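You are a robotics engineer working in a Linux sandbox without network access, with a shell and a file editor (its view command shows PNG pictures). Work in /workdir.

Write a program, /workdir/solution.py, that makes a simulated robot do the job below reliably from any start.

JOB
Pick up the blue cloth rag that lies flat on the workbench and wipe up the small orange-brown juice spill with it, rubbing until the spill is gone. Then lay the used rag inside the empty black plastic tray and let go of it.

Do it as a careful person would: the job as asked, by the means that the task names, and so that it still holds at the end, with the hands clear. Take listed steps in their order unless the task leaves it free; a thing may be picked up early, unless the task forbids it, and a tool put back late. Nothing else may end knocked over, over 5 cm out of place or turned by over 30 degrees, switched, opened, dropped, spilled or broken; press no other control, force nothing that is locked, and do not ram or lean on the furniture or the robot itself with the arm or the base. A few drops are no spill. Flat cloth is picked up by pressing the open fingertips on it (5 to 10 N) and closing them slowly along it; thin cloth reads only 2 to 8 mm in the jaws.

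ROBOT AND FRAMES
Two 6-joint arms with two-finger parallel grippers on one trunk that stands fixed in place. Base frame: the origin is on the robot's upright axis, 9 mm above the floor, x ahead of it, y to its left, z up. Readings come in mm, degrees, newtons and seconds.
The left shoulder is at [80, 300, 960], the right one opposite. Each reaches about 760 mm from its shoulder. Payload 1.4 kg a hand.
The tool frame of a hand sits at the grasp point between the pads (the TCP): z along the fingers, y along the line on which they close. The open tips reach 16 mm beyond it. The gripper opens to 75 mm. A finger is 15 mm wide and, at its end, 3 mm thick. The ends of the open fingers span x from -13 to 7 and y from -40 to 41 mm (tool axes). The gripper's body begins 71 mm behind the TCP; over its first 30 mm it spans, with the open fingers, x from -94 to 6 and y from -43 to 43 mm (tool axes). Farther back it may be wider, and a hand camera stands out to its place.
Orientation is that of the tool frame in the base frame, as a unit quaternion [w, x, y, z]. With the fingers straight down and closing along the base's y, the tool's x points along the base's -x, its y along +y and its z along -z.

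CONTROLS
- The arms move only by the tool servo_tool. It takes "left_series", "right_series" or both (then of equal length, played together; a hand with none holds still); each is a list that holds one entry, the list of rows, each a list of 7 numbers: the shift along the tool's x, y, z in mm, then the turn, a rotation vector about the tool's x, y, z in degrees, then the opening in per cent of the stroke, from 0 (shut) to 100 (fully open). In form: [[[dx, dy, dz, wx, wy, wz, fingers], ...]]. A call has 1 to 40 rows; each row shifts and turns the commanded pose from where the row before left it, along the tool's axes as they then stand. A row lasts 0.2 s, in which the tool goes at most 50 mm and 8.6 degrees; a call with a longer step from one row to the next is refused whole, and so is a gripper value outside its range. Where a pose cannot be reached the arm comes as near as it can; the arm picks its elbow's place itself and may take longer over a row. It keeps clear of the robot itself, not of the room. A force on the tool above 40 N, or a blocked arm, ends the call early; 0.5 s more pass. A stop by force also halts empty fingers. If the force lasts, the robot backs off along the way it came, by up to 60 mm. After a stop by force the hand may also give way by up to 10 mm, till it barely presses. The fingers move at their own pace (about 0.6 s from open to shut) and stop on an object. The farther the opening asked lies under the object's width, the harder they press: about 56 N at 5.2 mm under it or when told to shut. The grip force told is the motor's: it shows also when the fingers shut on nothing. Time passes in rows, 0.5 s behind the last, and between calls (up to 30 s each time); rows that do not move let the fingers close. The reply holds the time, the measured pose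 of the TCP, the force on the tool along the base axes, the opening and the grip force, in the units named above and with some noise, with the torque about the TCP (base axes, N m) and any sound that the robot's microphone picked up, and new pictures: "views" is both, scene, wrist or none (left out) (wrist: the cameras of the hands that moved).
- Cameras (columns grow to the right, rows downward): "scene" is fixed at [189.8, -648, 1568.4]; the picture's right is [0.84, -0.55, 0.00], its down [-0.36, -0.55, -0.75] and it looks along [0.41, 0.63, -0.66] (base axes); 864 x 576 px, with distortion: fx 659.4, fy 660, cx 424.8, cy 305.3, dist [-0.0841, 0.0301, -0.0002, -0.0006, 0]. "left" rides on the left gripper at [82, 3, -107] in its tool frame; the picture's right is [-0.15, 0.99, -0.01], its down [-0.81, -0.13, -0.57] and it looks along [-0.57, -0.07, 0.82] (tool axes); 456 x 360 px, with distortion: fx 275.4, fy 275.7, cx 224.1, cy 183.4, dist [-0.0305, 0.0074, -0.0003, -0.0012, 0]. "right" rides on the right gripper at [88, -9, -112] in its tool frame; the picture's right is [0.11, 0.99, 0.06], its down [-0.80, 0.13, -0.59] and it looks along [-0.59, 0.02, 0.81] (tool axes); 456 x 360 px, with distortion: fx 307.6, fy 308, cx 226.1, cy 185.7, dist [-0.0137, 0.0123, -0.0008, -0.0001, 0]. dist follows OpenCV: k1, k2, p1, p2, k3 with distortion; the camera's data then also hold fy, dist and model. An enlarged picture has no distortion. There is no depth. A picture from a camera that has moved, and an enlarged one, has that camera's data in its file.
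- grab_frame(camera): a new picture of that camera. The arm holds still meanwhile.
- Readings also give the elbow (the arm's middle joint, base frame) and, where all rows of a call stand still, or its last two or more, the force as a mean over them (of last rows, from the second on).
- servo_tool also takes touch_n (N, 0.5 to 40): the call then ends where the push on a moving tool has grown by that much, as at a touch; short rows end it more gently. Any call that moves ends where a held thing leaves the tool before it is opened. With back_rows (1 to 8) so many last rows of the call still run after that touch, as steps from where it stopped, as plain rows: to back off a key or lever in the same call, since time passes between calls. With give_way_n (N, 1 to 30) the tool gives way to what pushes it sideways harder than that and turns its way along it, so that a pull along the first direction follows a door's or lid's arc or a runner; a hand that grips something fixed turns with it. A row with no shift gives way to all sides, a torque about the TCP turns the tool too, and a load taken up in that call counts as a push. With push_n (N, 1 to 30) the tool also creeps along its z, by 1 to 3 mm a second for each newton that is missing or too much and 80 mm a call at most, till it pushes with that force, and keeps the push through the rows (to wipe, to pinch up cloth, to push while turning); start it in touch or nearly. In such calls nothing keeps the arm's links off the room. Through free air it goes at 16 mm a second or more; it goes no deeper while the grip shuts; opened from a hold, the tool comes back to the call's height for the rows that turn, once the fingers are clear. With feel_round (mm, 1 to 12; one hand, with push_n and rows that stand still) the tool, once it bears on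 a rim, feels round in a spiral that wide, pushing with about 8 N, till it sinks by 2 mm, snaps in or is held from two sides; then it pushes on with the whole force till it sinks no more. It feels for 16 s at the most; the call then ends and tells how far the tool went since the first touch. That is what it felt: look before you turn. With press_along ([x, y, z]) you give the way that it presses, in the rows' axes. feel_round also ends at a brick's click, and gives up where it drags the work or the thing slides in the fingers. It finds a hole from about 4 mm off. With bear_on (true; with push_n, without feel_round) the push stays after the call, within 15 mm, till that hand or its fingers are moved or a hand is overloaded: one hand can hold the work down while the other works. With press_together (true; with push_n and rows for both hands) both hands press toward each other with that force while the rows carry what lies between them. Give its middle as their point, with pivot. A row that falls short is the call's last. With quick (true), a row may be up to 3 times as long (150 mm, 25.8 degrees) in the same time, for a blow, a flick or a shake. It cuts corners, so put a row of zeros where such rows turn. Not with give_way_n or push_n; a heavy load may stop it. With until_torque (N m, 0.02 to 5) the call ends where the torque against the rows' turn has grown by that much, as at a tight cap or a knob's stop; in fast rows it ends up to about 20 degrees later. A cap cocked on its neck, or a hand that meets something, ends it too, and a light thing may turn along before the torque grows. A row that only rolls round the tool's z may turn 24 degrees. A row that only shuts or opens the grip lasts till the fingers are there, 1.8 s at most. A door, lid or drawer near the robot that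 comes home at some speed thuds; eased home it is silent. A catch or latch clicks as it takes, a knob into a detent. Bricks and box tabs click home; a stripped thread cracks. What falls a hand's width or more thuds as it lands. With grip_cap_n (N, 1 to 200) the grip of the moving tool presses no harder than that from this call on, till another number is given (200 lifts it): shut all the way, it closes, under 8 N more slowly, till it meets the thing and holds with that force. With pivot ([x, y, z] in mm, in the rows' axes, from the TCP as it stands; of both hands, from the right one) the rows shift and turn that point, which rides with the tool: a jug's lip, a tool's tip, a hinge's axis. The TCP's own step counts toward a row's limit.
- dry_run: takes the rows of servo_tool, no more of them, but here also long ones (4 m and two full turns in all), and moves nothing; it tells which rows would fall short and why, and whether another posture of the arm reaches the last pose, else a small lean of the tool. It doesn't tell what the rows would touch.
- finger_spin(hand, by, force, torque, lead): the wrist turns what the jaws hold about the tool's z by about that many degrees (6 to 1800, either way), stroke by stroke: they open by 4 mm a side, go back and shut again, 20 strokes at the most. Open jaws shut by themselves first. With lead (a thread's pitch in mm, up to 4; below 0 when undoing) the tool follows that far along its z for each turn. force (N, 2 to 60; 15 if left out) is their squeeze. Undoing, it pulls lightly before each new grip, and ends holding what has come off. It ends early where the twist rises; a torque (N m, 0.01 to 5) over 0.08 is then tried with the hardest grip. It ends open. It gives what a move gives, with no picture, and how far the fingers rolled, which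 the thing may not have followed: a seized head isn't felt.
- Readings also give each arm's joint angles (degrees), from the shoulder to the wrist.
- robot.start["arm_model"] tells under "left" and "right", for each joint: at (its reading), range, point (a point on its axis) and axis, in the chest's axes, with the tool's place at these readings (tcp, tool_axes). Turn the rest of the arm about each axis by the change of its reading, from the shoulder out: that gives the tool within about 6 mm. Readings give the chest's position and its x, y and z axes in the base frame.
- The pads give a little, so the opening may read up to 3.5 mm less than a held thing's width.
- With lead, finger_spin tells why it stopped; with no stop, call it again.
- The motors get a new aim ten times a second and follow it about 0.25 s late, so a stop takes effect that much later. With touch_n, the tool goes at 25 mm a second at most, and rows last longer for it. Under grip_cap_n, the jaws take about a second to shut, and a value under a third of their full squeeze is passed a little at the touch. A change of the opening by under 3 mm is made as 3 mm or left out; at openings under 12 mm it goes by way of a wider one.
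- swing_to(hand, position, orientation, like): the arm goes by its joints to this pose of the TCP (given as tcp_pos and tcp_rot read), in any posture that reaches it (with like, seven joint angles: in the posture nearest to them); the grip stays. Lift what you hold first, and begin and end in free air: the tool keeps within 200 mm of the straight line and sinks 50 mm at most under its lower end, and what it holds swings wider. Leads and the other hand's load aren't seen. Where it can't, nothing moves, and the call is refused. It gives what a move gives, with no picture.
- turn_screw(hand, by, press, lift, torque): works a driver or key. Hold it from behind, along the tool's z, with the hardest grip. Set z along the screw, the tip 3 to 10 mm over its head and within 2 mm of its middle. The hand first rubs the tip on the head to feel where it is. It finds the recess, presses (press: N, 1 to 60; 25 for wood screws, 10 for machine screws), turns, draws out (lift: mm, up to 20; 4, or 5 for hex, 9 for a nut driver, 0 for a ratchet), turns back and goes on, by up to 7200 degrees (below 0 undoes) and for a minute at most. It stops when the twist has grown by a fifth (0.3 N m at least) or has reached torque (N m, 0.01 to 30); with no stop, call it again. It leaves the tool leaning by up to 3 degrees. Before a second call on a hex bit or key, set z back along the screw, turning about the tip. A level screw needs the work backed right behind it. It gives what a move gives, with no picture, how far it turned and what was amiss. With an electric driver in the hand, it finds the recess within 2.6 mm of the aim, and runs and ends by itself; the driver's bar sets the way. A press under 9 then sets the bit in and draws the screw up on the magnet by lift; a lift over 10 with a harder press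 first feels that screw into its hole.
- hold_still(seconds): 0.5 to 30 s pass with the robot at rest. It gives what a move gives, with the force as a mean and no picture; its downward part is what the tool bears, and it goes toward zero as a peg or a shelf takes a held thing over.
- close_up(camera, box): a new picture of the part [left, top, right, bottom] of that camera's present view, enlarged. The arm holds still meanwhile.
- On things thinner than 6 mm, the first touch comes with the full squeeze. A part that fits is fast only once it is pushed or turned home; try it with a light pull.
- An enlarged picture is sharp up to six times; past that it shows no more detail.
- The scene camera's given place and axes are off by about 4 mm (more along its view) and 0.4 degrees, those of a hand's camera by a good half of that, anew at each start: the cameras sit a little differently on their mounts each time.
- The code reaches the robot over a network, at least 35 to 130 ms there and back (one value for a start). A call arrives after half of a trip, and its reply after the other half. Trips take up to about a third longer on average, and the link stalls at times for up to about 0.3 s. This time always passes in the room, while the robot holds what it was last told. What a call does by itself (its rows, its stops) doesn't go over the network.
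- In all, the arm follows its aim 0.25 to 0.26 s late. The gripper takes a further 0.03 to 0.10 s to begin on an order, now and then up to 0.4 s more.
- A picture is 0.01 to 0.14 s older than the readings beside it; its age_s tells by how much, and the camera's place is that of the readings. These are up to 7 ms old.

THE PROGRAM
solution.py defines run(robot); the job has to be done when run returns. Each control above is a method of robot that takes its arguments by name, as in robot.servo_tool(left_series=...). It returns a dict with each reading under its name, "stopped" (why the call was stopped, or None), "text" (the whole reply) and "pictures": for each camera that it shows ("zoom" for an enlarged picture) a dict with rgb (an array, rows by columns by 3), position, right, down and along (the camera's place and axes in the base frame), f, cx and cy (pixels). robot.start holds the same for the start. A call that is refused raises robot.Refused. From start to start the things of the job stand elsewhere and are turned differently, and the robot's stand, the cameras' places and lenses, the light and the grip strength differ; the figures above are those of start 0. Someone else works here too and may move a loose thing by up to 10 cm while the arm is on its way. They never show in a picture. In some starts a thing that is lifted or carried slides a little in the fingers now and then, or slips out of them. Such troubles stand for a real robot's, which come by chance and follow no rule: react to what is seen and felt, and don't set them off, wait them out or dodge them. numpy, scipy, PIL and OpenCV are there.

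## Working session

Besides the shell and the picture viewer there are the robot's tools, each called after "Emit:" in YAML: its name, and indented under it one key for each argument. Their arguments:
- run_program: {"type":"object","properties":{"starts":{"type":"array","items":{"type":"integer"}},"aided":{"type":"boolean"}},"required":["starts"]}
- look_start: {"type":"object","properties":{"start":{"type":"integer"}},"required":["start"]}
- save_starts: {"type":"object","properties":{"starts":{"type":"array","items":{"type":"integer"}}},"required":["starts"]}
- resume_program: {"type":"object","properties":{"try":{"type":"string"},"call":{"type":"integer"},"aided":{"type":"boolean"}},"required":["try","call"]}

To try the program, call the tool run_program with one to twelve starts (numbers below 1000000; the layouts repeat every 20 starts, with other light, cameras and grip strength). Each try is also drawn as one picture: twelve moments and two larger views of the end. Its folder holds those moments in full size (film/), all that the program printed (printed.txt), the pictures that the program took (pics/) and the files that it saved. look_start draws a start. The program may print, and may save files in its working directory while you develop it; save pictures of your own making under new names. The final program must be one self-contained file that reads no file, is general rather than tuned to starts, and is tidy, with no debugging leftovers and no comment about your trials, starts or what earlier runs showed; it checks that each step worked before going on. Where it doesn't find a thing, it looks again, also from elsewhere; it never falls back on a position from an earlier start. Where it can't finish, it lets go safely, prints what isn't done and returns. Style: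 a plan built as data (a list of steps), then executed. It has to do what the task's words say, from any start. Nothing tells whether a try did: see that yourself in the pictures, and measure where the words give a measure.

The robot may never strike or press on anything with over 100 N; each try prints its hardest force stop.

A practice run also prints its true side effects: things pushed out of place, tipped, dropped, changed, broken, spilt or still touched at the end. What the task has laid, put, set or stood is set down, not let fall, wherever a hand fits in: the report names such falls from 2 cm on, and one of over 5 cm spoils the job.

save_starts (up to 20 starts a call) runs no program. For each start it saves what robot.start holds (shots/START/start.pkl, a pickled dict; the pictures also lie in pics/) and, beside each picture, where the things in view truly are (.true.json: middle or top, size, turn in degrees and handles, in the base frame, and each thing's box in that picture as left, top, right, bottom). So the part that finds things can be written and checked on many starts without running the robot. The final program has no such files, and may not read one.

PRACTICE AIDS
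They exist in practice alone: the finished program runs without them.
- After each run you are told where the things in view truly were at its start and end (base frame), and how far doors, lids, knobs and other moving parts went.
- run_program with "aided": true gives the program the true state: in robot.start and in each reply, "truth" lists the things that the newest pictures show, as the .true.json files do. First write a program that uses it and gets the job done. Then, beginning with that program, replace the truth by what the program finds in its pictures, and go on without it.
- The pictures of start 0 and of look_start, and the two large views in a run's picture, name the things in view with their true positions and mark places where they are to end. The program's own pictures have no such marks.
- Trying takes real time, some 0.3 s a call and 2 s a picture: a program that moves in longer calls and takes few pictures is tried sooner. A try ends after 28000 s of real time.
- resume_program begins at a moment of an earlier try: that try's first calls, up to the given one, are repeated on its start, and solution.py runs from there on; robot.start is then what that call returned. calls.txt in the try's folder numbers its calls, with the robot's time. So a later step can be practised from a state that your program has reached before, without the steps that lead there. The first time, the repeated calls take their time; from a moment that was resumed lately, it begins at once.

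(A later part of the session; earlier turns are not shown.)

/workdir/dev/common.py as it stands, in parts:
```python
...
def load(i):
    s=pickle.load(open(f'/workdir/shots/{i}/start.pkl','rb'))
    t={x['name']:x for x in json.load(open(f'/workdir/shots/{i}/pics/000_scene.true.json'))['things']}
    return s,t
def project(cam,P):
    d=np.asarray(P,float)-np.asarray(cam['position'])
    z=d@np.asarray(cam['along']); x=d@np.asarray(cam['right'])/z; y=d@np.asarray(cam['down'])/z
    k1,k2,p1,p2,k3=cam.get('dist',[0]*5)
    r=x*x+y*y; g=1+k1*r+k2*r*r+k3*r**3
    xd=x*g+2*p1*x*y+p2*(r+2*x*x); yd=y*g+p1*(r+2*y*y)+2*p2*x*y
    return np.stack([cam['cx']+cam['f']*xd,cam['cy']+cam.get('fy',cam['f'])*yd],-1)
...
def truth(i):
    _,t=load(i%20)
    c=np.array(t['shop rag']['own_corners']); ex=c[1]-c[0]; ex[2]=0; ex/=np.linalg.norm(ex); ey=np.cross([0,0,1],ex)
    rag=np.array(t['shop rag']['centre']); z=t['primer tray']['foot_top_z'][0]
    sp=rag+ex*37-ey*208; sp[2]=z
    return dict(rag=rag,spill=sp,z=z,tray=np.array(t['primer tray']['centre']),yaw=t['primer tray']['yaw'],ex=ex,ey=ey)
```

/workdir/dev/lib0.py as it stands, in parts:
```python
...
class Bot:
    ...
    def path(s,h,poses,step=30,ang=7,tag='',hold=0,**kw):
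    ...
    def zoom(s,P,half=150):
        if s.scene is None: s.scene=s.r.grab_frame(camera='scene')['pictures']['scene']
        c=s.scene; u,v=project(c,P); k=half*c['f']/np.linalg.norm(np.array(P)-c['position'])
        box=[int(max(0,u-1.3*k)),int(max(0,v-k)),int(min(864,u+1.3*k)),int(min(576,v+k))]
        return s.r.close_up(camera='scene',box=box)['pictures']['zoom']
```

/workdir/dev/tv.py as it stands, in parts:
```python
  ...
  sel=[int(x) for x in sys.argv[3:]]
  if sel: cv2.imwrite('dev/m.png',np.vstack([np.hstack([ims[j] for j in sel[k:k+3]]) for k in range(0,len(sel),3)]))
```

Emit:
run_program:
  starts: [1,2,6,16]

```text
start 1: the program ran to its end; ended at 119 s after 49 calls; force stops 0; side effects: none; picture: runs/013_start1/film.png
truly, at the start (base frame, mm): shop rag middle [595.0, 272.0, 879.0], its own corners [[540.0, 162.0, 879.0], [677.0, 183.0, 878.0], [647.0, 378.0, 879.0], [511.0, 356.0, 880.0]], 100% lying open; primer tray middle [784.0, -167.0, 893.0], turned -59.0 degrees; glue gun switch middle [802.0, 204.0, 928.0], turned to -25.0 degrees (shut -25.0, open 25.0); glue gun plug middle [826.0, 354.0, 926.0], turned 6.0 degrees; hot glue gun middle [809.0, 140.0, 898.0], turned 6.0 degrees; glue gun cord middle [820.0, 186.0, 919.0]
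truly, at the end (base frame, mm): shop rag middle [760.0, -174.0, 896.0], its own corners [[809.0, -195.0, 887.0], [808.0, -103.0, 884.0], [778.0, -128.0, 882.0], [801.0, -210.0, 883.0]], 38% lying open; primer tray middle [784.0, -167.0, 893.0], turned -59.0 degrees
truly, parts that move: glue gun switch turns from -25 (shut) to 25 (open) degrees: -25 at the start, -25 to -25 on the way, -25 at the end; glue gun trigger slides from 0 (shut) to 12 (open) mm: -0 at the start, -0 to -0 on the way, -0 at the end
 1.0] gap=5.2 gf=43.9 j4=39
#29 t=70.9 l open_fingers<let_go<set_down<take_rag n=1 aim=[610.6 -68.4 893.1] 39/80 off=[ 3.7 -2.6 22.2] lean=42 F=[-2.9, 2.0, -1.2] gap=33.2 gf=0.0 j4=38
#30 t=72.9 l let_go<set_down<take_rag n=7 aim=[ 593.1  -55.1 1006.1] 44/80 off=[ 1.9  1.4 -2.4] lean=44 F=[5.3, -4.1, 1.1] gap=33.2 gf=0.0 j4=38
#31 t=77.3 l travel<swing<rest n=19 aim=[280. 300. 985.] 0/0 off=[2.5 2.5 0.5] lean=0 F=[4.1, 1.1, 2.2] gap=33.2 gf=0.1 j4=102
#32 t=None grab_frame scene 
RAG (array([591.9, -48.2]), np.float64(9392.0), np.float64(19.564444444444444))
#33 t=80.6 r travel<swing<pinch n=11 aim=[592.5 -47.9 971.1] 38/0 off=[-5.1  3.   4.1] lean=38 F=[-8.5, -3.3, -1.5] gap=75.0 gf=0.1 j4=41
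#34 t=81.9 r pinch<take_rag<pass_rag_to_tray_side n=3 aim=[592.5 -47.9 924.8] 34/0 off=[-1.3  2.9  6.2] lean=34 F=[-11.6, -5.4, -3.2] gap=75.0 gf=0.0 j4=40
#35 t=None grab_frame scene 
#36 t=84.4 r bear_down<pinch<take_rag n=7 aim=[578.  -54.7 864.8] 26/0 off=[ 3.3  4.  16.1] lean=28 F=[-9.8, -4.4, 1.2] gap=75.0 gf=0.0 j4=40
#37 t=85.6 r bear_down<pinch<take_rag n=3 aim=[578.  -54.7 840.9] 26/0 off=[12.8  5.9 37.7] lean=31 F=[6.1, 2.9, 9.0] gap=74.8 gf=0.1 j4=45
#38 t=None grab_frame scene 
#39 t=102.2 r shut_fingers<pinch<take_rag<pass_rag_to_tray_side n=13 aim=[578.  -54.7 840.9] 26/0 off=[21.4  3.3 38.6] lean=32 F=[1.6, -0.3, 7.7] gap=11.0 gf=50.7 j4=45
#41 t=105.4 r travel<rise<pinch n=8 aim=[ 599.4  -51.4 1021.1] 44/0 off=[ -0.5   1.5 -14.9] lean=43 F=[-6.6, -2.6, -4.2] gap=10.8 gf=50.9 j4=39
#42 t=108.7 r travel<lay_rag_in_tray n=13 aim=[ 749.2 -178.8 1041.1] 62/75 off=[-4.3  2.9  2.6] lean=62 F=[-14.0, -1.1, -4.5] gap=10.2 gf=50.9 j4=39
#43 t=None grab_frame scene 
#44 t=111.2 r lay_rag_in_tray n=8 aim=[ 759.  -177.1  931.1] 54/75 off=[-1.5  3.3  8.5] lean=55 F=[-8.7, -0.5, -1.9] gap=10.2 gf=51.2 j4=39
#45 t=112.2 r open_fingers<let_go<lay_rag_in_tray n=1 aim=[ 759.  -177.1  931.1] 54/75 off=[-1.4  3.3  8.5] lean=55 F=[-5.9, -1.0, -0.6] gap=34.2 gf=0.1 j4=39
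#46 t=114.0 r let_go<lay_rag_in_tray n=6 aim=[ 730.9 -180.4 1006.1] 54/75 off=[-1.3  4.4 -8.6] lean=53 F=[-11.1, -1.8, -4.2] gap=34.2 gf=0.0 j4=41
#47 t=118.4 r travel<swing<rest n=19 aim=[ 228.5 -158.6  985. ] 0/0 off=[1.9 2.4 0.1] lean=0 F=[0.2, 0.6, 0.3] gap=34.2 gf=0.1 j4=102
#48 t=None grab_frame scene 
RAG (array([ 765.2, -165.2]), np.float64(10816.0), np.float64(17.982222222222223))
#49 t=None close_up scene [385, 224, 543, 353]
REMAINS None
Done: the spill is wiped up and the rag lies in the tray.

start 2: the program ran to its end; ended at 108 s after 48 calls; force stops 0; side effects: none; picture: runs/013_start2/film.png
truly, at the start (base frame, mm): shop rag middle [627.0, 191.0, 891.0], its own corners [[558.0, 89.0, 891.0], [696.0, 92.0, 890.0], [693.0, 288.0, 891.0], [555.0, 285.0, 892.0]], 100% lying open; primer tray middle [695.0, -294.0, 905.0], turned 108.0 degrees
truly, at the end (base frame, mm): shop rag middle [700.0, -274.0, 910.0], its own corners [[765.0, -306.0, 895.0], [681.0, -225.0, 899.0], [699.0, -264.0, 894.0], [728.0, -348.0, 894.0]], 40% lying open; primer tray middle [695.0, -294.0, 905.0], turned 108.0 degrees
truly, parts that move: glue gun switch turns from -25 (shut) to 25 (open) degrees: -25 at the start, -25 to -25 on the way, -25 at the end; glue gun trigger slides from 0 (shut) to 12 (open) mm: -0 at the start, -0 to -0 on the way, -0 at the end
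2 F=[-5.8, 3.7, 0.3] gap=6.3 gf=21.9 j4=40
#28 t=67.1 l open_fingers<let_go<set_down<take_rag n=1 aim=[602.5 -84.6 904.3] 40/80 off=[ 1.1 -3.2 10.3] lean=42 F=[-0.4, 0.6, 0.5] gap=34.2 gf=0.0 j4=40
#29 t=69.1 l let_go<set_down<take_rag n=7 aim=[ 584.8  -70.4 1017.3] 46/80 off=[ 0.3 -0.6  1. ] lean=46 F=[-6.3, 4.7, -4.1] gap=34.2 gf=0.0 j4=38
#30 t=73.4 l travel<swing<rest n=19 aim=[360. 300. 985.] 1/0 off=[ 2.2 -0.8 -2.9] lean=1 F=[3.5, -0.8, 0.7] gap=34.2 gf=0.0 j4=83
#31 t=None grab_frame scene 
RAG (array([605.4, -53.4]), np.float64(13368.0), np.float64(15.146666666666668))
#32 t=76.5 r travel<swing<pinch n=10 aim=[605.  -52.9 982.3] 41/0 off=[-1.1 -3.   4.8] lean=41 F=[-15.1, -6.1, -5.5] gap=75.0 gf=0.1 j4=41
#33 t=77.7 r pinch<take_rag<pass_rag_to_tray_side n=3 aim=[605.  -52.9 932.9] 36/0 off=[-0.3 -1.6  5. ] lean=37 F=[-9.5, -4.3, -3.0] gap=75.0 gf=0.1 j4=40
#34 t=None grab_frame scene 
#35 t=80.1 r bear_down<pinch<take_rag n=7 aim=[590.4 -59.5 872.9] 28/0 off=[ 9.7  4.4 32. ] lean=33 F=[1.6, 0.0, 5.1] gap=75.0 gf=0.0 j4=40
#36 t=81.0 r bear_down<pinch<take_rag n=1 aim=[590.4 -59.5 864.8] 28/0 off=[10.7  4.3 38.3] lean=33 F=[-3.7, -3.3, 7.5] gap=75.0 gf=0.0 j4=41
#37 t=None grab_frame scene 
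#38 t=91.7 r shut_fingers<pinch<take_rag<pass_rag_to_tray_side n=13 aim=[590.4 -59.5 864.8] 28/0 off=[17.4 12.7 41.3] lean=35 F=[-1.1, -0.3, 6.7] gap=9.0 gf=36.9 j4=41
#40 t=94.6 r travel<rise<pinch n=7 aim=[ 607.8  -46.8 1032.3] 48/0 off=[ -0.7  -0.4 -13.4] lean=46 F=[-0.9, 0.1, -1.4] gap=8.7 gf=35.5 j4=39
#41 t=98.0 r travel<lay_rag_in_tray n=14 aim=[ 691.4 -293.3 1052.3] 48/75 off=[-2.3  2.2  2.5] lean=49 F=[-2.2, 0.8, -0.8] gap=7.8 gf=32.7 j4=39
#42 t=None grab_frame scene 
#43 t=101.0 r lay_rag_in_tray n=10 aim=[ 701.4 -293.2  914.3] 36/75 off=[ 3.4  1.2 10.6] lean=38 F=[3.1, 0.7, 0.6] gap=7.8 gf=31.6 j4=38
#44 t=101.9 r open_fingers<let_go<lay_rag_in_tray n=1 aim=[ 701.4 -293.2  914.3] 36/75 off=[2.2 1.3 6.1] lean=38 F=[2.7, 0.9, 1.1] gap=33.9 gf=0.0 j4=38
#45 t=103.9 r let_go<lay_rag_in_tray n=7 aim=[ 680.6 -292.1 1017.3] 42/75 off=[ 0.1  1.  -2.6] lean=42 F=[0.5, -0.2, -1.2] gap=33.9 gf=0.0 j4=37
#46 t=107.0 r travel<swing<rest n=13 aim=[ 360. -300.  985.] 1/0 off=[ 2.8 -1.2 -1. ] lean=1 F=[7.0, -1.3, 3.2] gap=33.9 gf=0.1 j4=83
#47 t=None grab_frame scene 
RAG (array([ 704.2, -278.1]), np.float64(12992.0), np.float64(15.564444444444446))
#48 t=None close_up scene [406, 309, 608, 485]
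REMAINS None
Done: the spill is wiped up and the rag lies in the tray.

start 6: the program ran to its end; ended at 108 s after 48 calls; force stops 0; side effects: none; picture: runs/013_start6/film.png
truly, at the start (base frame, mm): shop rag middle [596.0, 285.0, 887.0], its own corners [[538.0, 177.0, 887.0], [675.0, 195.0, 887.0], [650.0, 390.0, 888.0], [514.0, 372.0, 889.0]], 100% lying open; primer tray middle [724.0, -204.0, 902.0], turned 73.0 degrees; glue gun switch middle [801.0, 213.0, 937.0], turned to -25.0 degrees (shut -25.0, open 25.0); hot glue gun middle [807.0, 149.0, 906.0], turned 5.0 degrees; glue gun cord middle [819.0, 194.0, 928.0]; glue gun plug middle [828.0, 363.0, 935.0], turned 5.0 degrees
truly, at the end (base frame, mm): shop rag middle [703.0, -211.0, 910.0], its own corners [[725.0, -179.0, 891.0], [678.0, -231.0, 892.0], [693.0, -250.0, 891.0], [746.0, -178.0, 891.0]], 24% lying open; primer tray middle [724.0, -204.0, 902.0], turned 73.0 degrees
truly, parts that move: glue gun switch turns from -25 (shut) to 25 (open) degrees: -25 at the start, -25 to -25 on the way, -25 at the end; glue gun trigger slides from 0 (shut) to 12 (open) mm: -0 at the start, -0 to -0 on the way, -0 at the end
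 F=[-12.7, 8.6, -0.6] gap=5.2 gf=48.4 j4=40
#28 t=70.3 l open_fingers<let_go<set_down<take_rag n=1 aim=[602.6 -68.5 897.2] 38/80 off=[ 3.7 -5.4 22.5] lean=41 F=[0.3, 1.3, 0.5] gap=33.3 gf=0.1 j4=40
#29 t=72.3 l let_go<set_down<take_rag n=7 aim=[ 585.6  -55.3 1010.2] 44/80 off=[ -0.6  -1.  -11.5] lean=42 F=[6.1, -5.8, -0.7] gap=33.3 gf=0.1 j4=39
#30 t=78.8 l travel<swing<rest n=29 aim=[210.  559.8 985. ] 1/0 off=[ 2.4  4.1 -2.2] lean=1 F=[1.1, 3.0, 1.7] gap=33.3 gf=0.1 j4=83
#31 t=None grab_frame scene 
RAG (array([600.5, -50. ]), np.float64(5084.0), np.float64(20.0))
#32 t=81.9 r travel<swing<pinch n=10 aim=[598.9 -48.8 975.2] 40/0 off=[-2.1 -2.2  3.6] lean=40 F=[-11.5, -6.0, -5.0] gap=75.1 gf=0.0 j4=41
#33 t=83.1 r pinch<take_rag<pass_rag_to_tray_side n=3 aim=[598.9 -48.8 929.2] 35/0 off=[-0.6 -1.   3.9] lean=35 F=[-11.6, -5.6, -3.2] gap=75.1 gf=0.1 j4=41
#34 t=None grab_frame scene 
#35 t=85.8 r bear_down<pinch<take_rag n=7 aim=[584.4 -55.6 869.2] 27/0 off=[ 6.8  1.8 24.9] lean=30 F=[-11.3, -5.8, 1.6] gap=74.7 gf=0.1 j4=40
#36 t=86.8 r bear_down<pinch<take_rag n=2 aim=[584.4 -55.6 854.1] 27/0 off=[ 7.9  2.8 39.1] lean=31 F=[4.9, 2.4, 11.0] gap=74.7 gf=0.2 j4=42
#37 t=None grab_frame scene 
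#38 t=92.2 r shut_fingers<pinch<take_rag<pass_rag_to_tray_side n=13 aim=[584.4 -55.6 854.1] 27/0 off=[16.5 -1.7 38.8] lean=33 F=[-6.0, -4.4, 6.6] gap=11.8 gf=49.1 j4=43
#40 t=95.4 r travel<rise<pinch n=7 aim=[ 600.9  -57.3 1025.2] 45/0 off=[ -1.7   0.2 -13.2] lean=43 F=[-9.0, -4.0, -6.0] gap=11.8 gf=47.8 j4=42
#41 t=98.0 r travel<lay_rag_in_tray n=10 aim=[ 699.  -210.3 1045.2] 50/-75 off=[-5.5  1.1  0.8] lean=50 F=[-12.4, -2.0, -5.1] gap=10.7 gf=43.1 j4=42
#42 t=None grab_frame scene 
#43 t=101.1 r lay_rag_in_tray n=10 aim=[ 708.9 -208.9  915.2] 40/-75 off=[ 3.4  1.8 10.1] lean=42 F=[-7.1, -1.3, -1.3] gap=10.7 gf=42.7 j4=39
#44 t=102.1 r open_fingers<let_go<lay_rag_in_tray n=1 aim=[ 708.9 -208.9  915.2] 40/-75 off=[1.4 1.4 8. ] lean=41 F=[-8.3, -2.0, -1.1] gap=33.7 gf=0.1 j4=39
#45 t=103.9 r let_go<lay_rag_in_tray n=6 aim=[ 686.8 -213.4 1010.2] 44/-75 off=[ -0.4   0.5 -14.8] lean=43 F=[-9.7, -1.7, -5.8] gap=33.7 gf=0.0 j4=41
#46 t=107.3 r travel<swing<rest n=14 aim=[ 360. -300.  985.] 1/0 off=[ 3.5  1.7 -1.8] lean=1 F=[-1.3, 0.9, -1.3] gap=33.7 gf=0.0 j4=83
#47 t=None grab_frame scene 
RAG (array([ 707.9, -218.3]), np.float64(6464.0), np.float64(20.0))
#48 t=None close_up scene [263, 267, 434, 391]
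REMAINS None
Done: the spill is wiped up and the rag lies in the tray.

start 16: the program ran to its end; ended at 111 s after 48 calls; force stops 0; side effects: none; picture: runs/013_start16/film.png
truly, at the start (base frame, mm): shop rag middle [587.0, 191.0, 892.0], its own corners [[520.0, 89.0, 892.0], [658.0, 94.0, 891.0], [652.0, 290.0, 892.0], [514.0, 285.0, 893.0]], 100% lying open; primer tray middle [575.0, -207.0, 906.0], turned -86.0 degrees; glue gun plug middle [826.0, 246.0, 939.0], turned 0.0 degrees; glue gun switch middle [785.0, 99.0, 941.0], turned to -25.0 degrees (shut -25.0, open 25.0)
truly, at the end (base frame, mm): shop rag middle [566.0, -202.0, 908.0], its own corners [[505.0, -193.0, 895.0], [561.0, -255.0, 901.0], [570.0, -223.0, 898.0], [547.0, -166.0, 895.0]], 34% lying open; primer tray middle [575.0, -207.0, 906.0], turned -86.0 degrees
truly, parts that move: glue gun switch turns from -25 (shut) to 25 (open) degrees: -25 at the start, -25 to -25 on the way, -25 at the end; glue gun trigger slides from 0 (shut) to 12 (open) mm: -0 at the start, -0 to -0 on the way, -0 at the end
_rag n=7 aim=[ 540.8  -17.8 1022.1] 34/80 off=[0.3 1.1 7.7] lean=35 F=[2.0, -2.0, 2.2] gap=34.1 gf=0.0 j4=39
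#30 t=79.4 l travel<swing<rest n=18 aim=[360. 300. 985.] 1/0 off=[ 0.  -0.7 -1.1] lean=1 F=[0.5, 0.5, -0.1] gap=34.1 gf=0.1 j4=83
#31 t=None grab_frame scene 
RAG (array([533.6, -13.1]), np.float64(9888.0), np.float64(19.013333333333332))
#32 t=82.7 r travel<swing<pinch n=11 aim=[533.4 -11.8 987.1] 33/0 off=[-3.2 -2.   3.7] lean=33 F=[-11.6, -6.4, -4.8] gap=75.0 gf=0.0 j4=39
#33 t=84.0 r pinch<take_rag<pass_rag_to_tray_side n=3 aim=[533.4 -11.8 940.4] 28/0 off=[-0.8 -0.8  4. ] lean=28 F=[-0.1, -0.2, 0.6] gap=75.0 gf=0.0 j4=40
#34 t=None grab_frame scene 
#35 t=86.5 r bear_down<pinch<take_rag n=7 aim=[519.7 -20.1 880.4] 20/0 off=[ 4.8  3.4 16.3] lean=22 F=[3.8, 2.3, 5.2] gap=75.0 gf=0.0 j4=40
#36 t=87.7 r bear_down<pinch<take_rag n=3 aim=[519.7 -20.1 856.7] 20/0 off=[ 5.7  3.8 38.3] lean=24 F=[2.2, 1.1, 10.4] gap=75.0 gf=0.1 j4=46
#37 t=None grab_frame scene 
#38 t=94.7 r shut_fingers<pinch<take_rag<pass_rag_to_tray_side n=13 aim=[519.7 -20.1 856.7] 20/0 off=[19.7 10.1 43.3] lean=27 F=[2.6, 1.1, 0.5] gap=18.3 gf=1.4 j4=46 STOP stopped in row 10 (right hand): the held thing left the tool; the commanded pose is now the measured one
       ['stopped in row 10 (right hand): the held thing left the tool; the commanded pose is now the measured one']
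#40 t=98.0 r travel<rise<pinch n=6 aim=[ 539.5  -10.8 1037.1] 40/0 off=[ -0.6  -0.8 -15.8] lean=38 F=[-4.5, -2.7, -4.5] gap=9.8 gf=43.8 j4=38
#41 t=101.1 r travel<lay_rag_in_tray n=10 aim=[ 554.2 -210.5 1057.1] 26/-75 off=[ 0.2  0.8 -9.4] lean=25 F=[5.9, 2.2, 3.2] gap=9.0 gf=41.3 j4=39
#42 t=None grab_frame scene 
#43 t=104.2 r lay_rag_in_tray n=10 aim=[ 564.  -208.7  919.1] 10/-75 off=[0.8 0.2 4.2] lean=11 F=[-11.4, -4.2, -2.7] gap=8.8 gf=42.1 j4=39
#44 t=105.2 r open_fingers<let_go<lay_rag_in_tray n=1 aim=[ 564.  -208.7  919.1] 10/-75 off=[-0.1  0.2  4.2] lean=10 F=[-3.7, -0.9, -1.0] gap=33.8 gf=0.1 j4=39
#45 t=107.2 r let_go<lay_rag_in_tray n=6 aim=[ 558.2 -210.2 1022.1] 22/-75 off=[ -1.3  -0.7 -12.1] lean=20 F=[-5.1, -1.0, -4.9] gap=33.8 gf=0.1 j4=40
#46 t=110.6 r travel<swing<rest n=14 aim=[ 360. -300.  985.] 1/0 off=[ 0.1  0.1 -1.1] lean=1 F=[4.1, -0.9, 3.1] gap=33.8 gf=0.1 j4=83
#47 t=None grab_frame scene 
RAG (array([ 564.4, -204.3]), np.float64(10108.0), np.float64(18.76888888888889))
#48 t=None close_up scene [422, 300, 659, 502]
REMAINS None
Done: the spill is wiped up and the rag lies in the tray.
```

```bash
cd /workdir; for s in 1 2 6 16; do echo == $s; head -34 runs/013_start$s/printed.txt | tail -29 | cut -c1-190; done
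```

```text
== 1
RAG (array([600.1, 272.3]), np.float64(27796.0), np.float64(2.0))
SURVEY spill [669.5  70.3] 3452.0 tray Tray(centre=array([ 779. , -173.6]), yaw=np.float64(120.31321550578235)) edge Edge(normal=array([1. , 0.1]), offset=np.float64(524.0))
#6 t=None grab_frame scene 
RAG (array([600.1, 272.3]), np.float64(27792.0), np.float64(2.0))
#7 t=None grab_frame scene 
RAG (array([600.1, 272.3]), np.float64(27796.0), np.float64(2.0))
#8 t=10.2 l travel<swing<pinch n=10 aim=[599.4 270.5 970. ] 28/0 off=[-1.9  0.3  0.7] lean=29 F=[-13.7, 1.8, -6.1] gap=75.0 gf=0.0 j4=43
#9 t=11.4 l pinch<take_rag<pick_up_rag n=3 aim=[599.4 270.5 911.4] 22/0 off=[0.2 1.2 6.1] lean=23 F=[-12.5, 2.0, -3.3] gap=75.0 gf=0.0 j4=40
#10 t=None grab_frame scene 
#11 t=13.9 l bear_down<pinch<take_rag n=7 aim=[583.5 271.3 851.4] 15/0 off=[10.3  0.8 33.2] lean=19 F=[-8.8, 0.5, 6.6] gap=75.0 gf=0.1 j4=41
#12 t=14.7 l bear_down<pinch<take_rag n=1 aim=[583.5 271.3 844.6] 15/0 off=[10.2 -0.  39.5] lean=19 F=[3.4, 0.1, 12.3] gap=75.0 gf=0.0 j4=42
#13 t=None grab_frame scene 
#14 t=23.2 l shut_fingers<pinch<take_rag<pick_up_rag n=13 aim=[583.5 271.3 844.6] 15/0 off=[14.6  0.4 39.9] lean=21 F=[-5.2, 0.9, 8.0] gap=6.4 gf=24.9 j4=42
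#16 t=26.4 l travel<rise<pinch n=8 aim=[ 598.1  271.7 1021.1] 34/0 off=[ 2.2  0.7 -7. ] lean=34 F=[-4.4, 0.2, -4.0] gap=5.6 gf=45.2 j4=39
#17 t=30.0 l travel<lower_rag<rub n=15 aim=[ 584.   101.8 1021.1] 38/80 off=[-0.6  3.  -7.4] lean=37 F=[0.5, -0.2, -0.2] gap=5.4 gf=43.9 j4=63
#18 t=32.6 l lower_rag<rub<wipe_up_spill n=10 aim=[616.7  89.5 891.1] 38/80 off=[ 4.2 -0.7 15.9] lean=40 F=[3.4, -1.9, 2.6] gap=5.2 gf=43.7 j4=75
#19 t=33.8 l bear_down<rub<wipe_up_spill n=3 aim=[604.8  94.  869.1] 34/80 off=[16.  -6.8 34. ] lean=40 F=[0.4, -0.5, 4.3] gap=5.2 gf=43.5 j4=75
#22 t=59.5 l rub<wipe_up_spill n=120 aim=[591.6  59.2 869.1] 34/80 off=[25.5 -5.7 31.3] lean=41 F=[7.9, -4.0, 4.1] gap=5.2 gf=43.3 j4=74
#23 t=61.5 l travel<rise<rub n=7 aim=[ 617.1   53.5 1021.1] 40/80 off=[-0.8  1.2  3.5] lean=40 F=[-11.4, 5.7, -6.1] gap=5.2 gf=43.7 j4=40
#24 t=63.6 l travel<uncover_spill<wipe_up_spill n=6 aim=[ 620.   232.  1021.1] 35/80 off=[ 2.  -1.  -6.7] lean=35 F=[-1.6, 1.4, -2.4] gap=5.2 gf=43.3 j4=54
#25 t=None close_up scene [385, 224, 543, 353]
REMAINS None
#26 t=None grab_frame scene 
#27 t=66.9 l travel<lower_rag<set_down n=10 aim=[ 581.6  -49.  1021.1] 43/80 off=[-1.2  2.6  3. ] lean=43 F=[-11.5, 8.2, -5.9] gap=5.2 gf=43.7 j4=38
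#28 t=69.5 l lower_rag<set_down<take_rag n=10 aim=[610.6 -68.4 893.1] 39/80 off=[ 1.7 -1.2 15.7] lean=41 F=[0.0, 0.7, 1.0] gap=5.2 gf=43.9 j4=39
#29 t=70.9 l open_fingers<let_go<set_down<take_rag n=1 aim=[610.6 -68.4 893.1] 39/80 off=[ 3.7 -2.6 22.2] lean=42 F=[-2.9, 2.0, -1.2] gap=33.2 gf=0.0 j4=38
#30 t=72.9 l let_go<set_down<take_rag n=7 aim=[ 593.1  -55.1 1006.1] 44/80 off=[ 1.9  1.4 -2.4] lean=44 F=[5.3, -4.1, 1.1] gap=33.2 gf=0.0 j4=38
#31 t=77.3 l travel<swing<rest n=19 aim=[280. 300. 985.] 0/0 off=[2.5 2.5 0.5] lean=0 F=[4.1, 1.1, 2.2] gap=33.2 gf=0.1 j4=102
#32 t=None grab_frame scene 
== 2
RAG (array([625.7, 194.9]), np.float64(28224.0), np.float64(2.0))
SURVEY spill [673.2 -14.1] 3444.0 tray Tray(centre=array([ 696. , -295.2]), yaw=np.float64(108.41118944435527)) edge Edge(normal=array([ 1., -0.]), offset=np.float64(522.0))
#6 t=None grab_frame scene 
RAG (array([625.6, 194.9]), np.float64(28220.0), np.float64(2.0))
#7 t=None grab_frame scene 
RAG (array([625.7, 194.9]), np.float64(28232.0), np.float64(2.0))
#8 t=8.4 l travel<swing<pinch n=9 aim=[625.1 199.1 970. ] 35/0 off=[-1.4  1.4  3.9] lean=35 F=[-12.1, 3.2, -3.5] gap=75.0 gf=0.1 j4=41
#9 t=9.6 l pinch<take_rag<pick_up_rag n=3 aim=[625.1 199.1 911.4] 29/0 off=[0.8 0.7 4.9] lean=30 F=[4.9, -0.2, 1.9] gap=75.0 gf=0.0 j4=39
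#10 t=None grab_frame scene 
#11 t=12.0 l bear_down<pinch<take_rag n=7 aim=[609.4 201.9 851.4] 22/0 off=[12.5 -2.7 43.9] lean=27 F=[-4.6, 2.0, 10.3] gap=75.0 gf=0.1 j4=39
#12 t=None grab_frame scene 
#13 t=23.4 l shut_fingers<pinch<take_rag<pick_up_rag n=13 aim=[609.4 201.9 851.4] 22/0 off=[21.8 -4.5 44.2] lean=29 F=[-6.8, 0.9, 5.7] gap=6.9 gf=24.6 j4=39
#15 t=26.6 l travel<rise<pinch n=8 aim=[ 631.2  197.4 1032.3] 44/0 off=[ -0.7  -0.4 -10.2] lean=42 F=[6.1, -1.9, 0.8] gap=6.6 gf=23.3 j4=40
#16 t=29.9 l travel<lower_rag<rub n=14 aim=[ 597.5   25.  1032.3] 50/80 off=[-0.9  1.1 -9.1] lean=49 F=[7.5, -2.9, 1.4] gap=6.3 gf=22.7 j4=69
#17 t=32.5 l lower_rag<rub<wipe_up_spill n=10 aim=[628.6   9.  902.3] 50/80 off=[ 0.6 -2.9 12.9] lean=52 F=[-6.0, 3.0, 2.3] gap=6.3 gf=22.2 j4=77
#18 t=33.6 l bear_down<rub<wipe_up_spill n=3 aim=[617.2  14.9 880.3] 46/80 off=[ 9.6 -8.4 29.5] lean=51 F=[2.5, -2.0, 4.6] gap=6.3 gf=22.7 j4=78
#21 t=51.5 l rub<wipe_up_spill n=81 aim=[600.8 -17.2 880.3] 46/80 off=[16.9 -5.3 27.2] lean=52 F=[9.2, -5.1, 1.9] gap=6.3 gf=22.8 j4=77
#22 t=53.5 l travel<rise<rub n=7 aim=[ 596.7  -10.4 1032.3] 46/80 off=[ 1.3  2.2 -2.6] lean=47 F=[-10.6, 8.0, -5.5] gap=6.3 gf=21.8 j4=52
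#23 t=55.5 l travel<uncover_spill<wipe_up_spill n=6 aim=[ 668.   152.  1032.3] 44/80 off=[-1.2 -1.2  3.6] lean=45 F=[-11.5, 3.6, -5.6] gap=6.3 gf=22.0 j4=40
#24 t=None close_up scene [406, 309, 608, 485]
REMAINS None
#25 t=None grab_frame scene 
#26 t=58.2 l travel<lower_rag<set_down n=8 aim=[ 574.   -64.4 1032.3] 45/80 off=[0.5 1.  2.9] lean=45 F=[-8.9, 6.3, -5.6] gap=6.3 gf=22.3 j4=38
#27 t=60.7 l lower_rag<set_down<take_rag n=10 aim=[602.5 -84.6 904.3] 40/80 off=[ 0.  -1.9  8.4] lean=42 F=[-5.8, 3.7, 0.3] gap=6.3 gf=21.9 j4=40
#28 t=67.1 l open_fingers<let_go<set_down<take_rag n=1 aim=[602.5 -84.6 904.3] 40/80 off=[ 1.1 -3.2 10.3] lean=42 F=[-0.4, 0.6, 0.5] gap=34.2 gf=0.0 j4=40
#29 t=69.1 l let_go<set_down<take_rag n=7 aim=[ 584.8  -70.4 1017.3] 46/80 off=[ 0.3 -0.6  1. ] lean=46 F=[-6.3, 4.7, -4.1] gap=34.2 gf=0.0 j4=38
#30 t=73.4 l travel<swing<rest n=19 aim=[360. 300. 985.] 1/0 off=[ 2.2 -0.8 -2.9] lean=1 F=[3.5, -0.8, 0.7] gap=34.2 gf=0.0 j4=83
#31 t=None grab_frame scene 
RAG (array([605.4, -53.4]), np.float64(13368.0), np.float64(15.146666666666668))
== 6
RAG (array([601.8, 278.7]), np.float64(29016.0), np.float64(2.0))
SURVEY spill [664.1  77.6] 3612.0 tray Tray(centre=array([ 724.4, -212.9]), yaw=np.float64(72.15329929577186)) edge Edge(normal=array([1. , 0.1]), offset=np.float64(518.0))
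#6 t=None grab_frame scene 
RAG (array([601.8, 278.7]), np.float64(29004.0), np.float64(2.0))
#7 t=None grab_frame scene 
RAG (array([601.8, 278.7]), np.float64(29004.0), np.float64(2.0))
#8 t=12.2 l travel<swing<pinch n=16 aim=[600.7 278.7 970. ] 28/0 off=[-3.4  0.3  3.1] lean=29 F=[-6.8, 0.4, -1.7] gap=75.1 gf=0.0 j4=41
#9 t=13.4 l pinch<take_rag<pick_up_rag n=3 aim=[600.7 278.7 911.4] 22/0 off=[-1.2 -0.2  2.6] lean=22 F=[-0.3, 1.2, -0.3] gap=75.1 gf=0.1 j4=39
#10 t=None grab_frame scene 
#11 t=16.0 l bear_down<pinch<take_rag n=7 aim=[584.7 279.3 851.4] 15/0 off=[ 9.5 -0.4 36.8] lean=20 F=[-11.9, 1.6, 5.9] gap=75.1 gf=0.1 j4=41
#12 t=None grab_frame scene 
#13 t=24.4 l shut_fingers<pinch<take_rag<pick_up_rag n=13 aim=[584.7 279.3 851.4] 15/0 off=[14.4 -0.8 37.1] lean=20 F=[2.7, 0.4, 10.9] gap=7.4 gf=12.6 j4=39
#15 t=27.5 l travel<rise<pinch n=7 aim=[ 599.4  278.3 1025.2] 35/0 off=[ 0.5  0.6 -9.5] lean=34 F=[13.2, -0.7, 4.6] gap=5.5 gf=49.6 j4=38
#16 t=31.1 l travel<lower_rag<rub n=15 aim=[ 572.5  113.  1025.2] 36/80 off=[-0.6  1.6 -8.9] lean=35 F=[10.2, -4.4, 3.9] gap=5.5 gf=49.3 j4=64
#17 t=33.8 l lower_rag<rub<wipe_up_spill n=10 aim=[605.4 101.1 895.2] 36/80 off=[ 0.4 -0.6 14.5] lean=38 F=[-5.1, 2.1, 2.5] gap=5.2 gf=48.9 j4=77
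#18 t=35.0 l bear_down<rub<wipe_up_spill n=3 aim=[593.4 105.4 873.2] 32/80 off=[12.5 -4.9 31.9] lean=37 F=[2.9, -1.0, 4.5] gap=5.2 gf=48.3 j4=77
#21 t=60.9 l rub<wipe_up_spill n=120 aim=[581.5  72.8 873.2] 32/80 off=[27.8 -8.5 29.4] lean=39 F=[7.2, -2.3, 3.5] gap=5.5 gf=48.8 j4=75
#22 t=62.9 l travel<rise<rub n=7 aim=[ 609.3   64.3 1025.2] 38/80 off=[-0.4 -0.5  2.4] lean=38 F=[-11.0, 5.4, -6.2] gap=5.2 gf=48.7 j4=38
#23 t=64.8 l travel<uncover_spill<wipe_up_spill n=5 aim=[ 572.   -64.  1025.2] 44/80 off=[-1.6  2.8  0.4] lean=44 F=[-9.1, 7.6, -5.4] gap=5.2 gf=48.4 j4=40
#24 t=None close_up scene [263, 267, 434, 391]
REMAINS None
#25 t=None grab_frame scene 
#26 t=66.3 l travel<lower_rag<set_down n=1 aim=[ 573.7  -48.8 1025.2] 42/80 off=[-2.1 -2.6 -2.9] lean=42 F=[5.8, -5.3, 2.4] gap=5.2 gf=48.5 j4=40
#27 t=68.9 l lower_rag<set_down<take_rag n=10 aim=[602.6 -68.5 897.2] 38/80 off=[ 1.5 -3.9 16.5] lean=40 F=[-12.7, 8.6, -0.6] gap=5.2 gf=48.4 j4=40
#28 t=70.3 l open_fingers<let_go<set_down<take_rag n=1 aim=[602.6 -68.5 897.2] 38/80 off=[ 3.7 -5.4 22.5] lean=41 F=[0.3, 1.3, 0.5] gap=33.3 gf=0.1 j4=40
#29 t=72.3 l let_go<set_down<take_rag n=7 aim=[ 585.6  -55.3 1010.2] 44/80 off=[ -0.6  -1.  -11.5] lean=42 F=[6.1, -5.8, -0.7] gap=33.3 gf=0.1 j4=39
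#30 t=78.8 l travel<swing<rest n=29 aim=[210.  559.8 985. ] 1/0 off=[ 2.4  4.1 -2.2] lean=1 F=[1.1, 3.0, 1.7] gap=33.3 gf=0.1 j4=83
#31 t=None grab_frame scene 
RAG (array([600.5, -50. ]), np.float64(5084.0), np.float64(20.0))
== 16
RAG (array([579. , 204.1]), np.float64(29256.0), np.float64(2.0))
SURVEY spill [628.8  -7. ] 3868.0 tray Tray(centre=array([ 566.7, -201.1]), yaw=np.float64(94.20066720287937)) edge Edge(normal=array([ 1., -0.]), offset=np.float64(474.0))
#6 t=None grab_frame scene 
RAG (array([579.1, 204.1]), np.float64(29260.0), np.float64(2.0))
#7 t=None grab_frame scene 
RAG (array([579.1, 204. ]), np.float64(29268.0), np.float64(2.0))
#8 t=8.8 l travel<swing<pinch n=7 aim=[578.6 202.  970. ] 26/0 off=[0.9 2.9 4.9] lean=27 F=[6.9, -1.5, 3.7] gap=75.0 gf=0.0 j4=39
#9 t=10.0 l pinch<take_rag<pick_up_rag n=3 aim=[578.6 202.  911.4] 20/0 off=[0.1 2.1 7.9] lean=21 F=[-8.4, 1.9, -0.6] gap=75.0 gf=0.1 j4=41
#10 t=None grab_frame scene 
#11 t=12.5 l bear_down<pinch<take_rag n=7 aim=[562.9 205.  851.4] 12/0 off=[14.6  0.5 48.7] lean=18 F=[-8.9, 0.9, 9.4] gap=74.9 gf=0.0 j4=38
#12 t=None grab_frame scene 
#13 t=26.3 l shut_fingers<pinch<take_rag<pick_up_rag n=13 aim=[562.9 205.  851.4] 12/0 off=[16.4  5.9 46.9] lean=18 F=[-5.8, 3.2, 9.7] gap=6.3 gf=26.9 j4=38
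#15 t=29.5 l travel<rise<pinch n=8 aim=[ 579.5  210.8 1037.1] 34/0 off=[ -0.3   1.4 -11.3] lean=33 F=[-4.9, 1.0, -4.2] gap=5.5 gf=53.2 j4=40
#16 t=33.1 l travel<lower_rag<rub n=15 aim=[ 551.5   26.5 1037.1] 41/80 off=[-0.8  2.8 -6.8] lean=40 F=[1.5, -0.9, 0.7] gap=5.2 gf=51.7 j4=64
#17 t=35.8 l lower_rag<rub<wipe_up_spill n=10 aim=[582.1   9.5 907.1] 41/80 off=[ 2.8 -0.1 20.1] lean=43 F=[1.1, -1.9, 4.7] gap=5.2 gf=51.6 j4=78
#18 t=37.1 l bear_down<rub<wipe_up_spill n=3 aim=[570.9  15.7 885.1] 37/80 off=[12.9 -9.  37.8] lean=43 F=[-8.1, 5.3, 4.1] gap=5.2 gf=51.1 j4=78
#21 t=63.0 l rub<wipe_up_spill n=120 aim=[552.1 -18.  885.1] 37/80 off=[22.7 -9.5 34.1] lean=44 F=[8.0, -5.4, 4.3] gap=5.1 gf=50.6 j4=77
#22 t=65.0 l travel<rise<rub n=7 aim=[ 574.9  -27.5 1037.1] 42/80 off=[-0.4  1.5  3.4] lean=42 F=[-10.4, 7.2, -5.9] gap=5.1 gf=50.6 j4=38
#23 t=67.1 l travel<uncover_spill<wipe_up_spill n=6 aim=[ 548.   128.  1037.1] 35/80 off=[ 2.3 -0.9 -2.9] lean=35 F=[5.4, -2.4, 1.7] gap=5.1 gf=51.0 j4=69
#24 t=None close_up scene [422, 300, 659, 502]
REMAINS None
#25 t=None grab_frame scene 
#26 t=69.5 l travel<lower_rag<set_down n=5 aim=[ 525.5   -9.1 1037.1] 32/80 off=[0.4 1.  5.9] lean=33 F=[-8.5, 7.8, -6.5] gap=5.1 gf=50.3 j4=40
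#27 t=72.2 l lower_rag<set_down<take_rag n=10 aim=[554.7 -28.4 909.1] 30/80 off=[ 2.6 -2.4 17. ] lean=32 F=[-8.9, 7.4, -0.4] gap=5.1 gf=50.6 j4=56
#28 t=73.2 l open_fingers<let_go<set_down<take_rag n=1 aim=[554.7 -28.4 909.1] 30/80 off=[ 5.6 -4.4 19.3] lean=33 F=[-4.5, 3.1, 1.5] gap=34.0 gf=0.0 j4=55
#29 t=75.2 l let_go<set_down<take_rag n=7 aim=[ 540.8  -17.8 1022.1] 34/80 off=[0.3 1.1 7.7] lean=35 F=[2.0, -2.0, 2.2] gap=34.1 gf=0.0 j4=39
#30 t=79.4 l travel<swing<rest n=18 aim=[360. 300. 985.] 1/0 off=[ 0.  -0.7 -1.1] lean=1 F=[0.5, 0.5, -0.1] gap=34.1 gf=0.1 j4=83
#31 t=None grab_frame scene 
RAG (array([533.6, -13.1]), np.float64(9888.0), np.float64(19.013333333333332))
```

View /workdir/runs/013_start1/film.png

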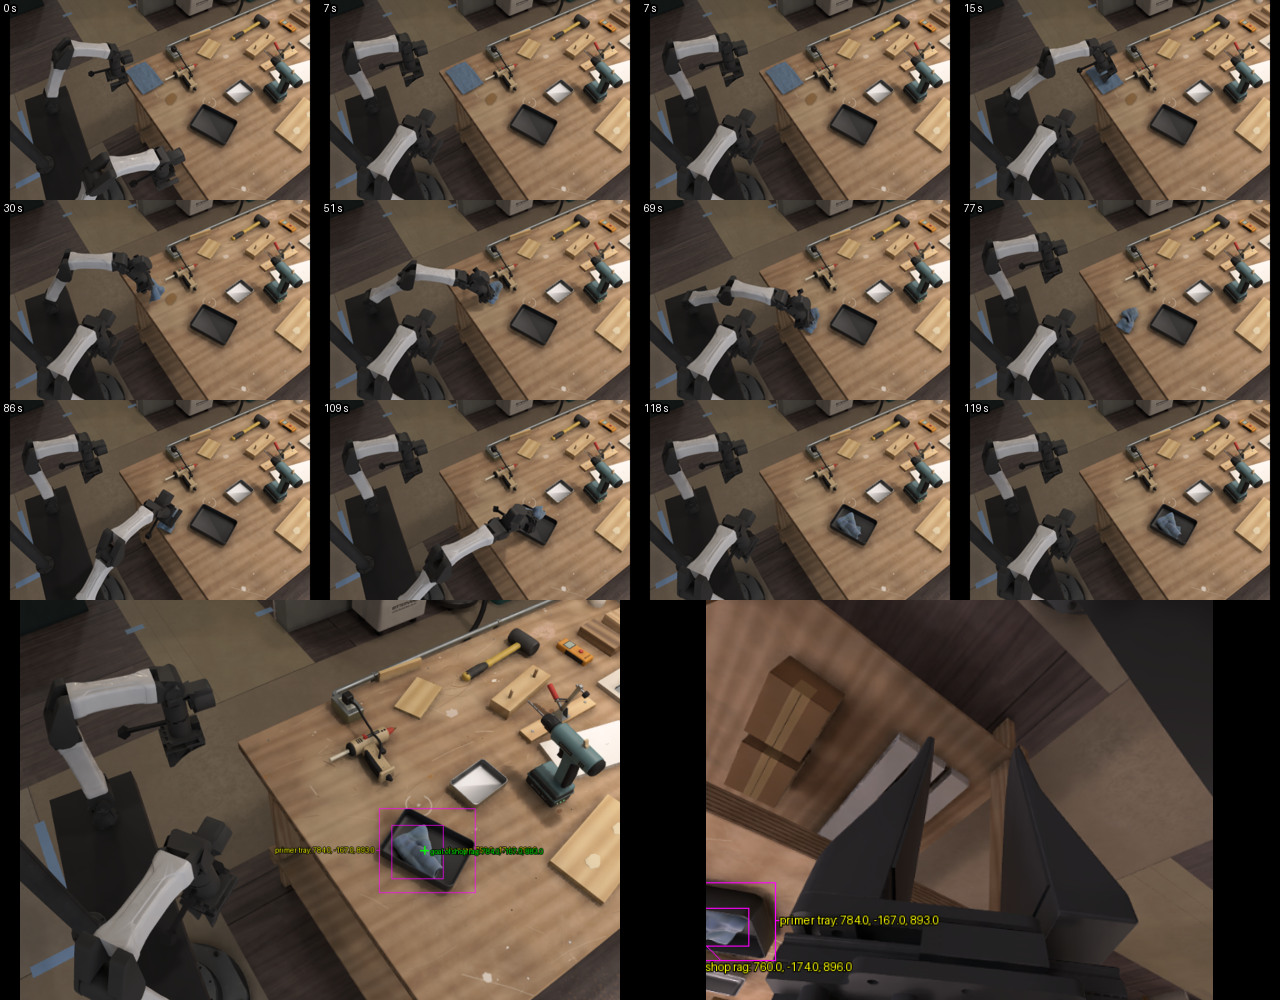

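```bash
cd /workdir && cat > dev/sum.py <<'E'
"""per run: first look (spill crop), zooms, final tray crop"""
import sys,glob,json,cv2,numpy as np,re
sys.path.insert(0,'dev')
from common import project
W=250
def crop(f,P,half):
    cam=json.load(open(f[:-4]+'.json')); im=cv2.imread(f)
    cam=cam.get('camera',cam) if isinstance(cam.get('camera'),dict) else cam
    pts=project(cam,np.array(P)+half*np.array([[1,1,0],[1,-1,0],[-1,1,0],[-1,-1,0]]))
    c=pts.mean(0); s=np.ptp(pts,axis=0).max()/2; k=W/(2*s)
    M=np.array([[k,0,W/2-k*c[0]],[0,k,W*0.4-k*c[1]]])
    return cv2.warpAffine(im,M,(W,int(W*.8)),flags=cv2.INTER_CUBIC if k>1 else cv2.INTER_AREA)
rows=[]
for d in sys.argv[1:]:
    txt=open(d+'/printed.txt').read()
    st=int(d.split('start')[-1].strip('/'))
    from common import truth
    T=truth(st); sp=T['spill']; tr=T['tray']
    m=re.findall(r'RAG \(array\(\[\s*([-\d.]+)\s*,\s*([-\d.]+)',txt)
    if m and np.hypot(float(m[-1][0])-tr[0],float(m[-1][1])-tr[1])>50: tr=np.array([float(m[-1][0]),float(m[-1][1]),tr[2]])
    sc=sorted(glob.glob(d+'/pics/*scene.png')); z=sorted(glob.glob(d+'/pics/*zoom.png'))
    def shows(f):
        cam=json.load(open(f[:-4]+'.json')); p=project(cam,sp); im=cv2.imread(f); return 0.25<p[0]/im.shape[1]<0.75 and 0.2<p[1]/im.shape[0]<0.8
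    z=[f for f in z if shows(f)]
    ims=[crop(sc[1],sp,85),crop(z[0] if z else sc[-1],sp,85),crop(z[-1] if z else sc[-1],sp,85),crop(sc[-1],tr,115)]
    r=np.hstack(ims); cv2.putText(r,str(st),(4,18),0,.6,(0,255,255),2); rows.append(r)
if len(rows)%2: rows.append(rows[0]*0)
cv2.imwrite('dev/m.png',np.vstack([np.hstack(rows[k:k+2]) for k in range(0,len(rows),2)]))
E
cat runs/013_start1/pics/000_scene.json | head -c 600; python3 dev/sum.py runs/013_start{1,2,6,16}
```

```text
{"position": [272.5, -622.8, 2041.2], "right": [0.9008, -0.4343, 0.0], "down": [-0.3552, -0.7367, -0.5754], "along": [0.2499, 0.5183, -0.8179], "f": 749.3, "cx": 433.0, "cy": 276.0, "fy": 748.6, "dist": [-0.1153, 0.0223, -0.0001, 0.0019, 0], "model": "radial", "age_s": 0.045}
```

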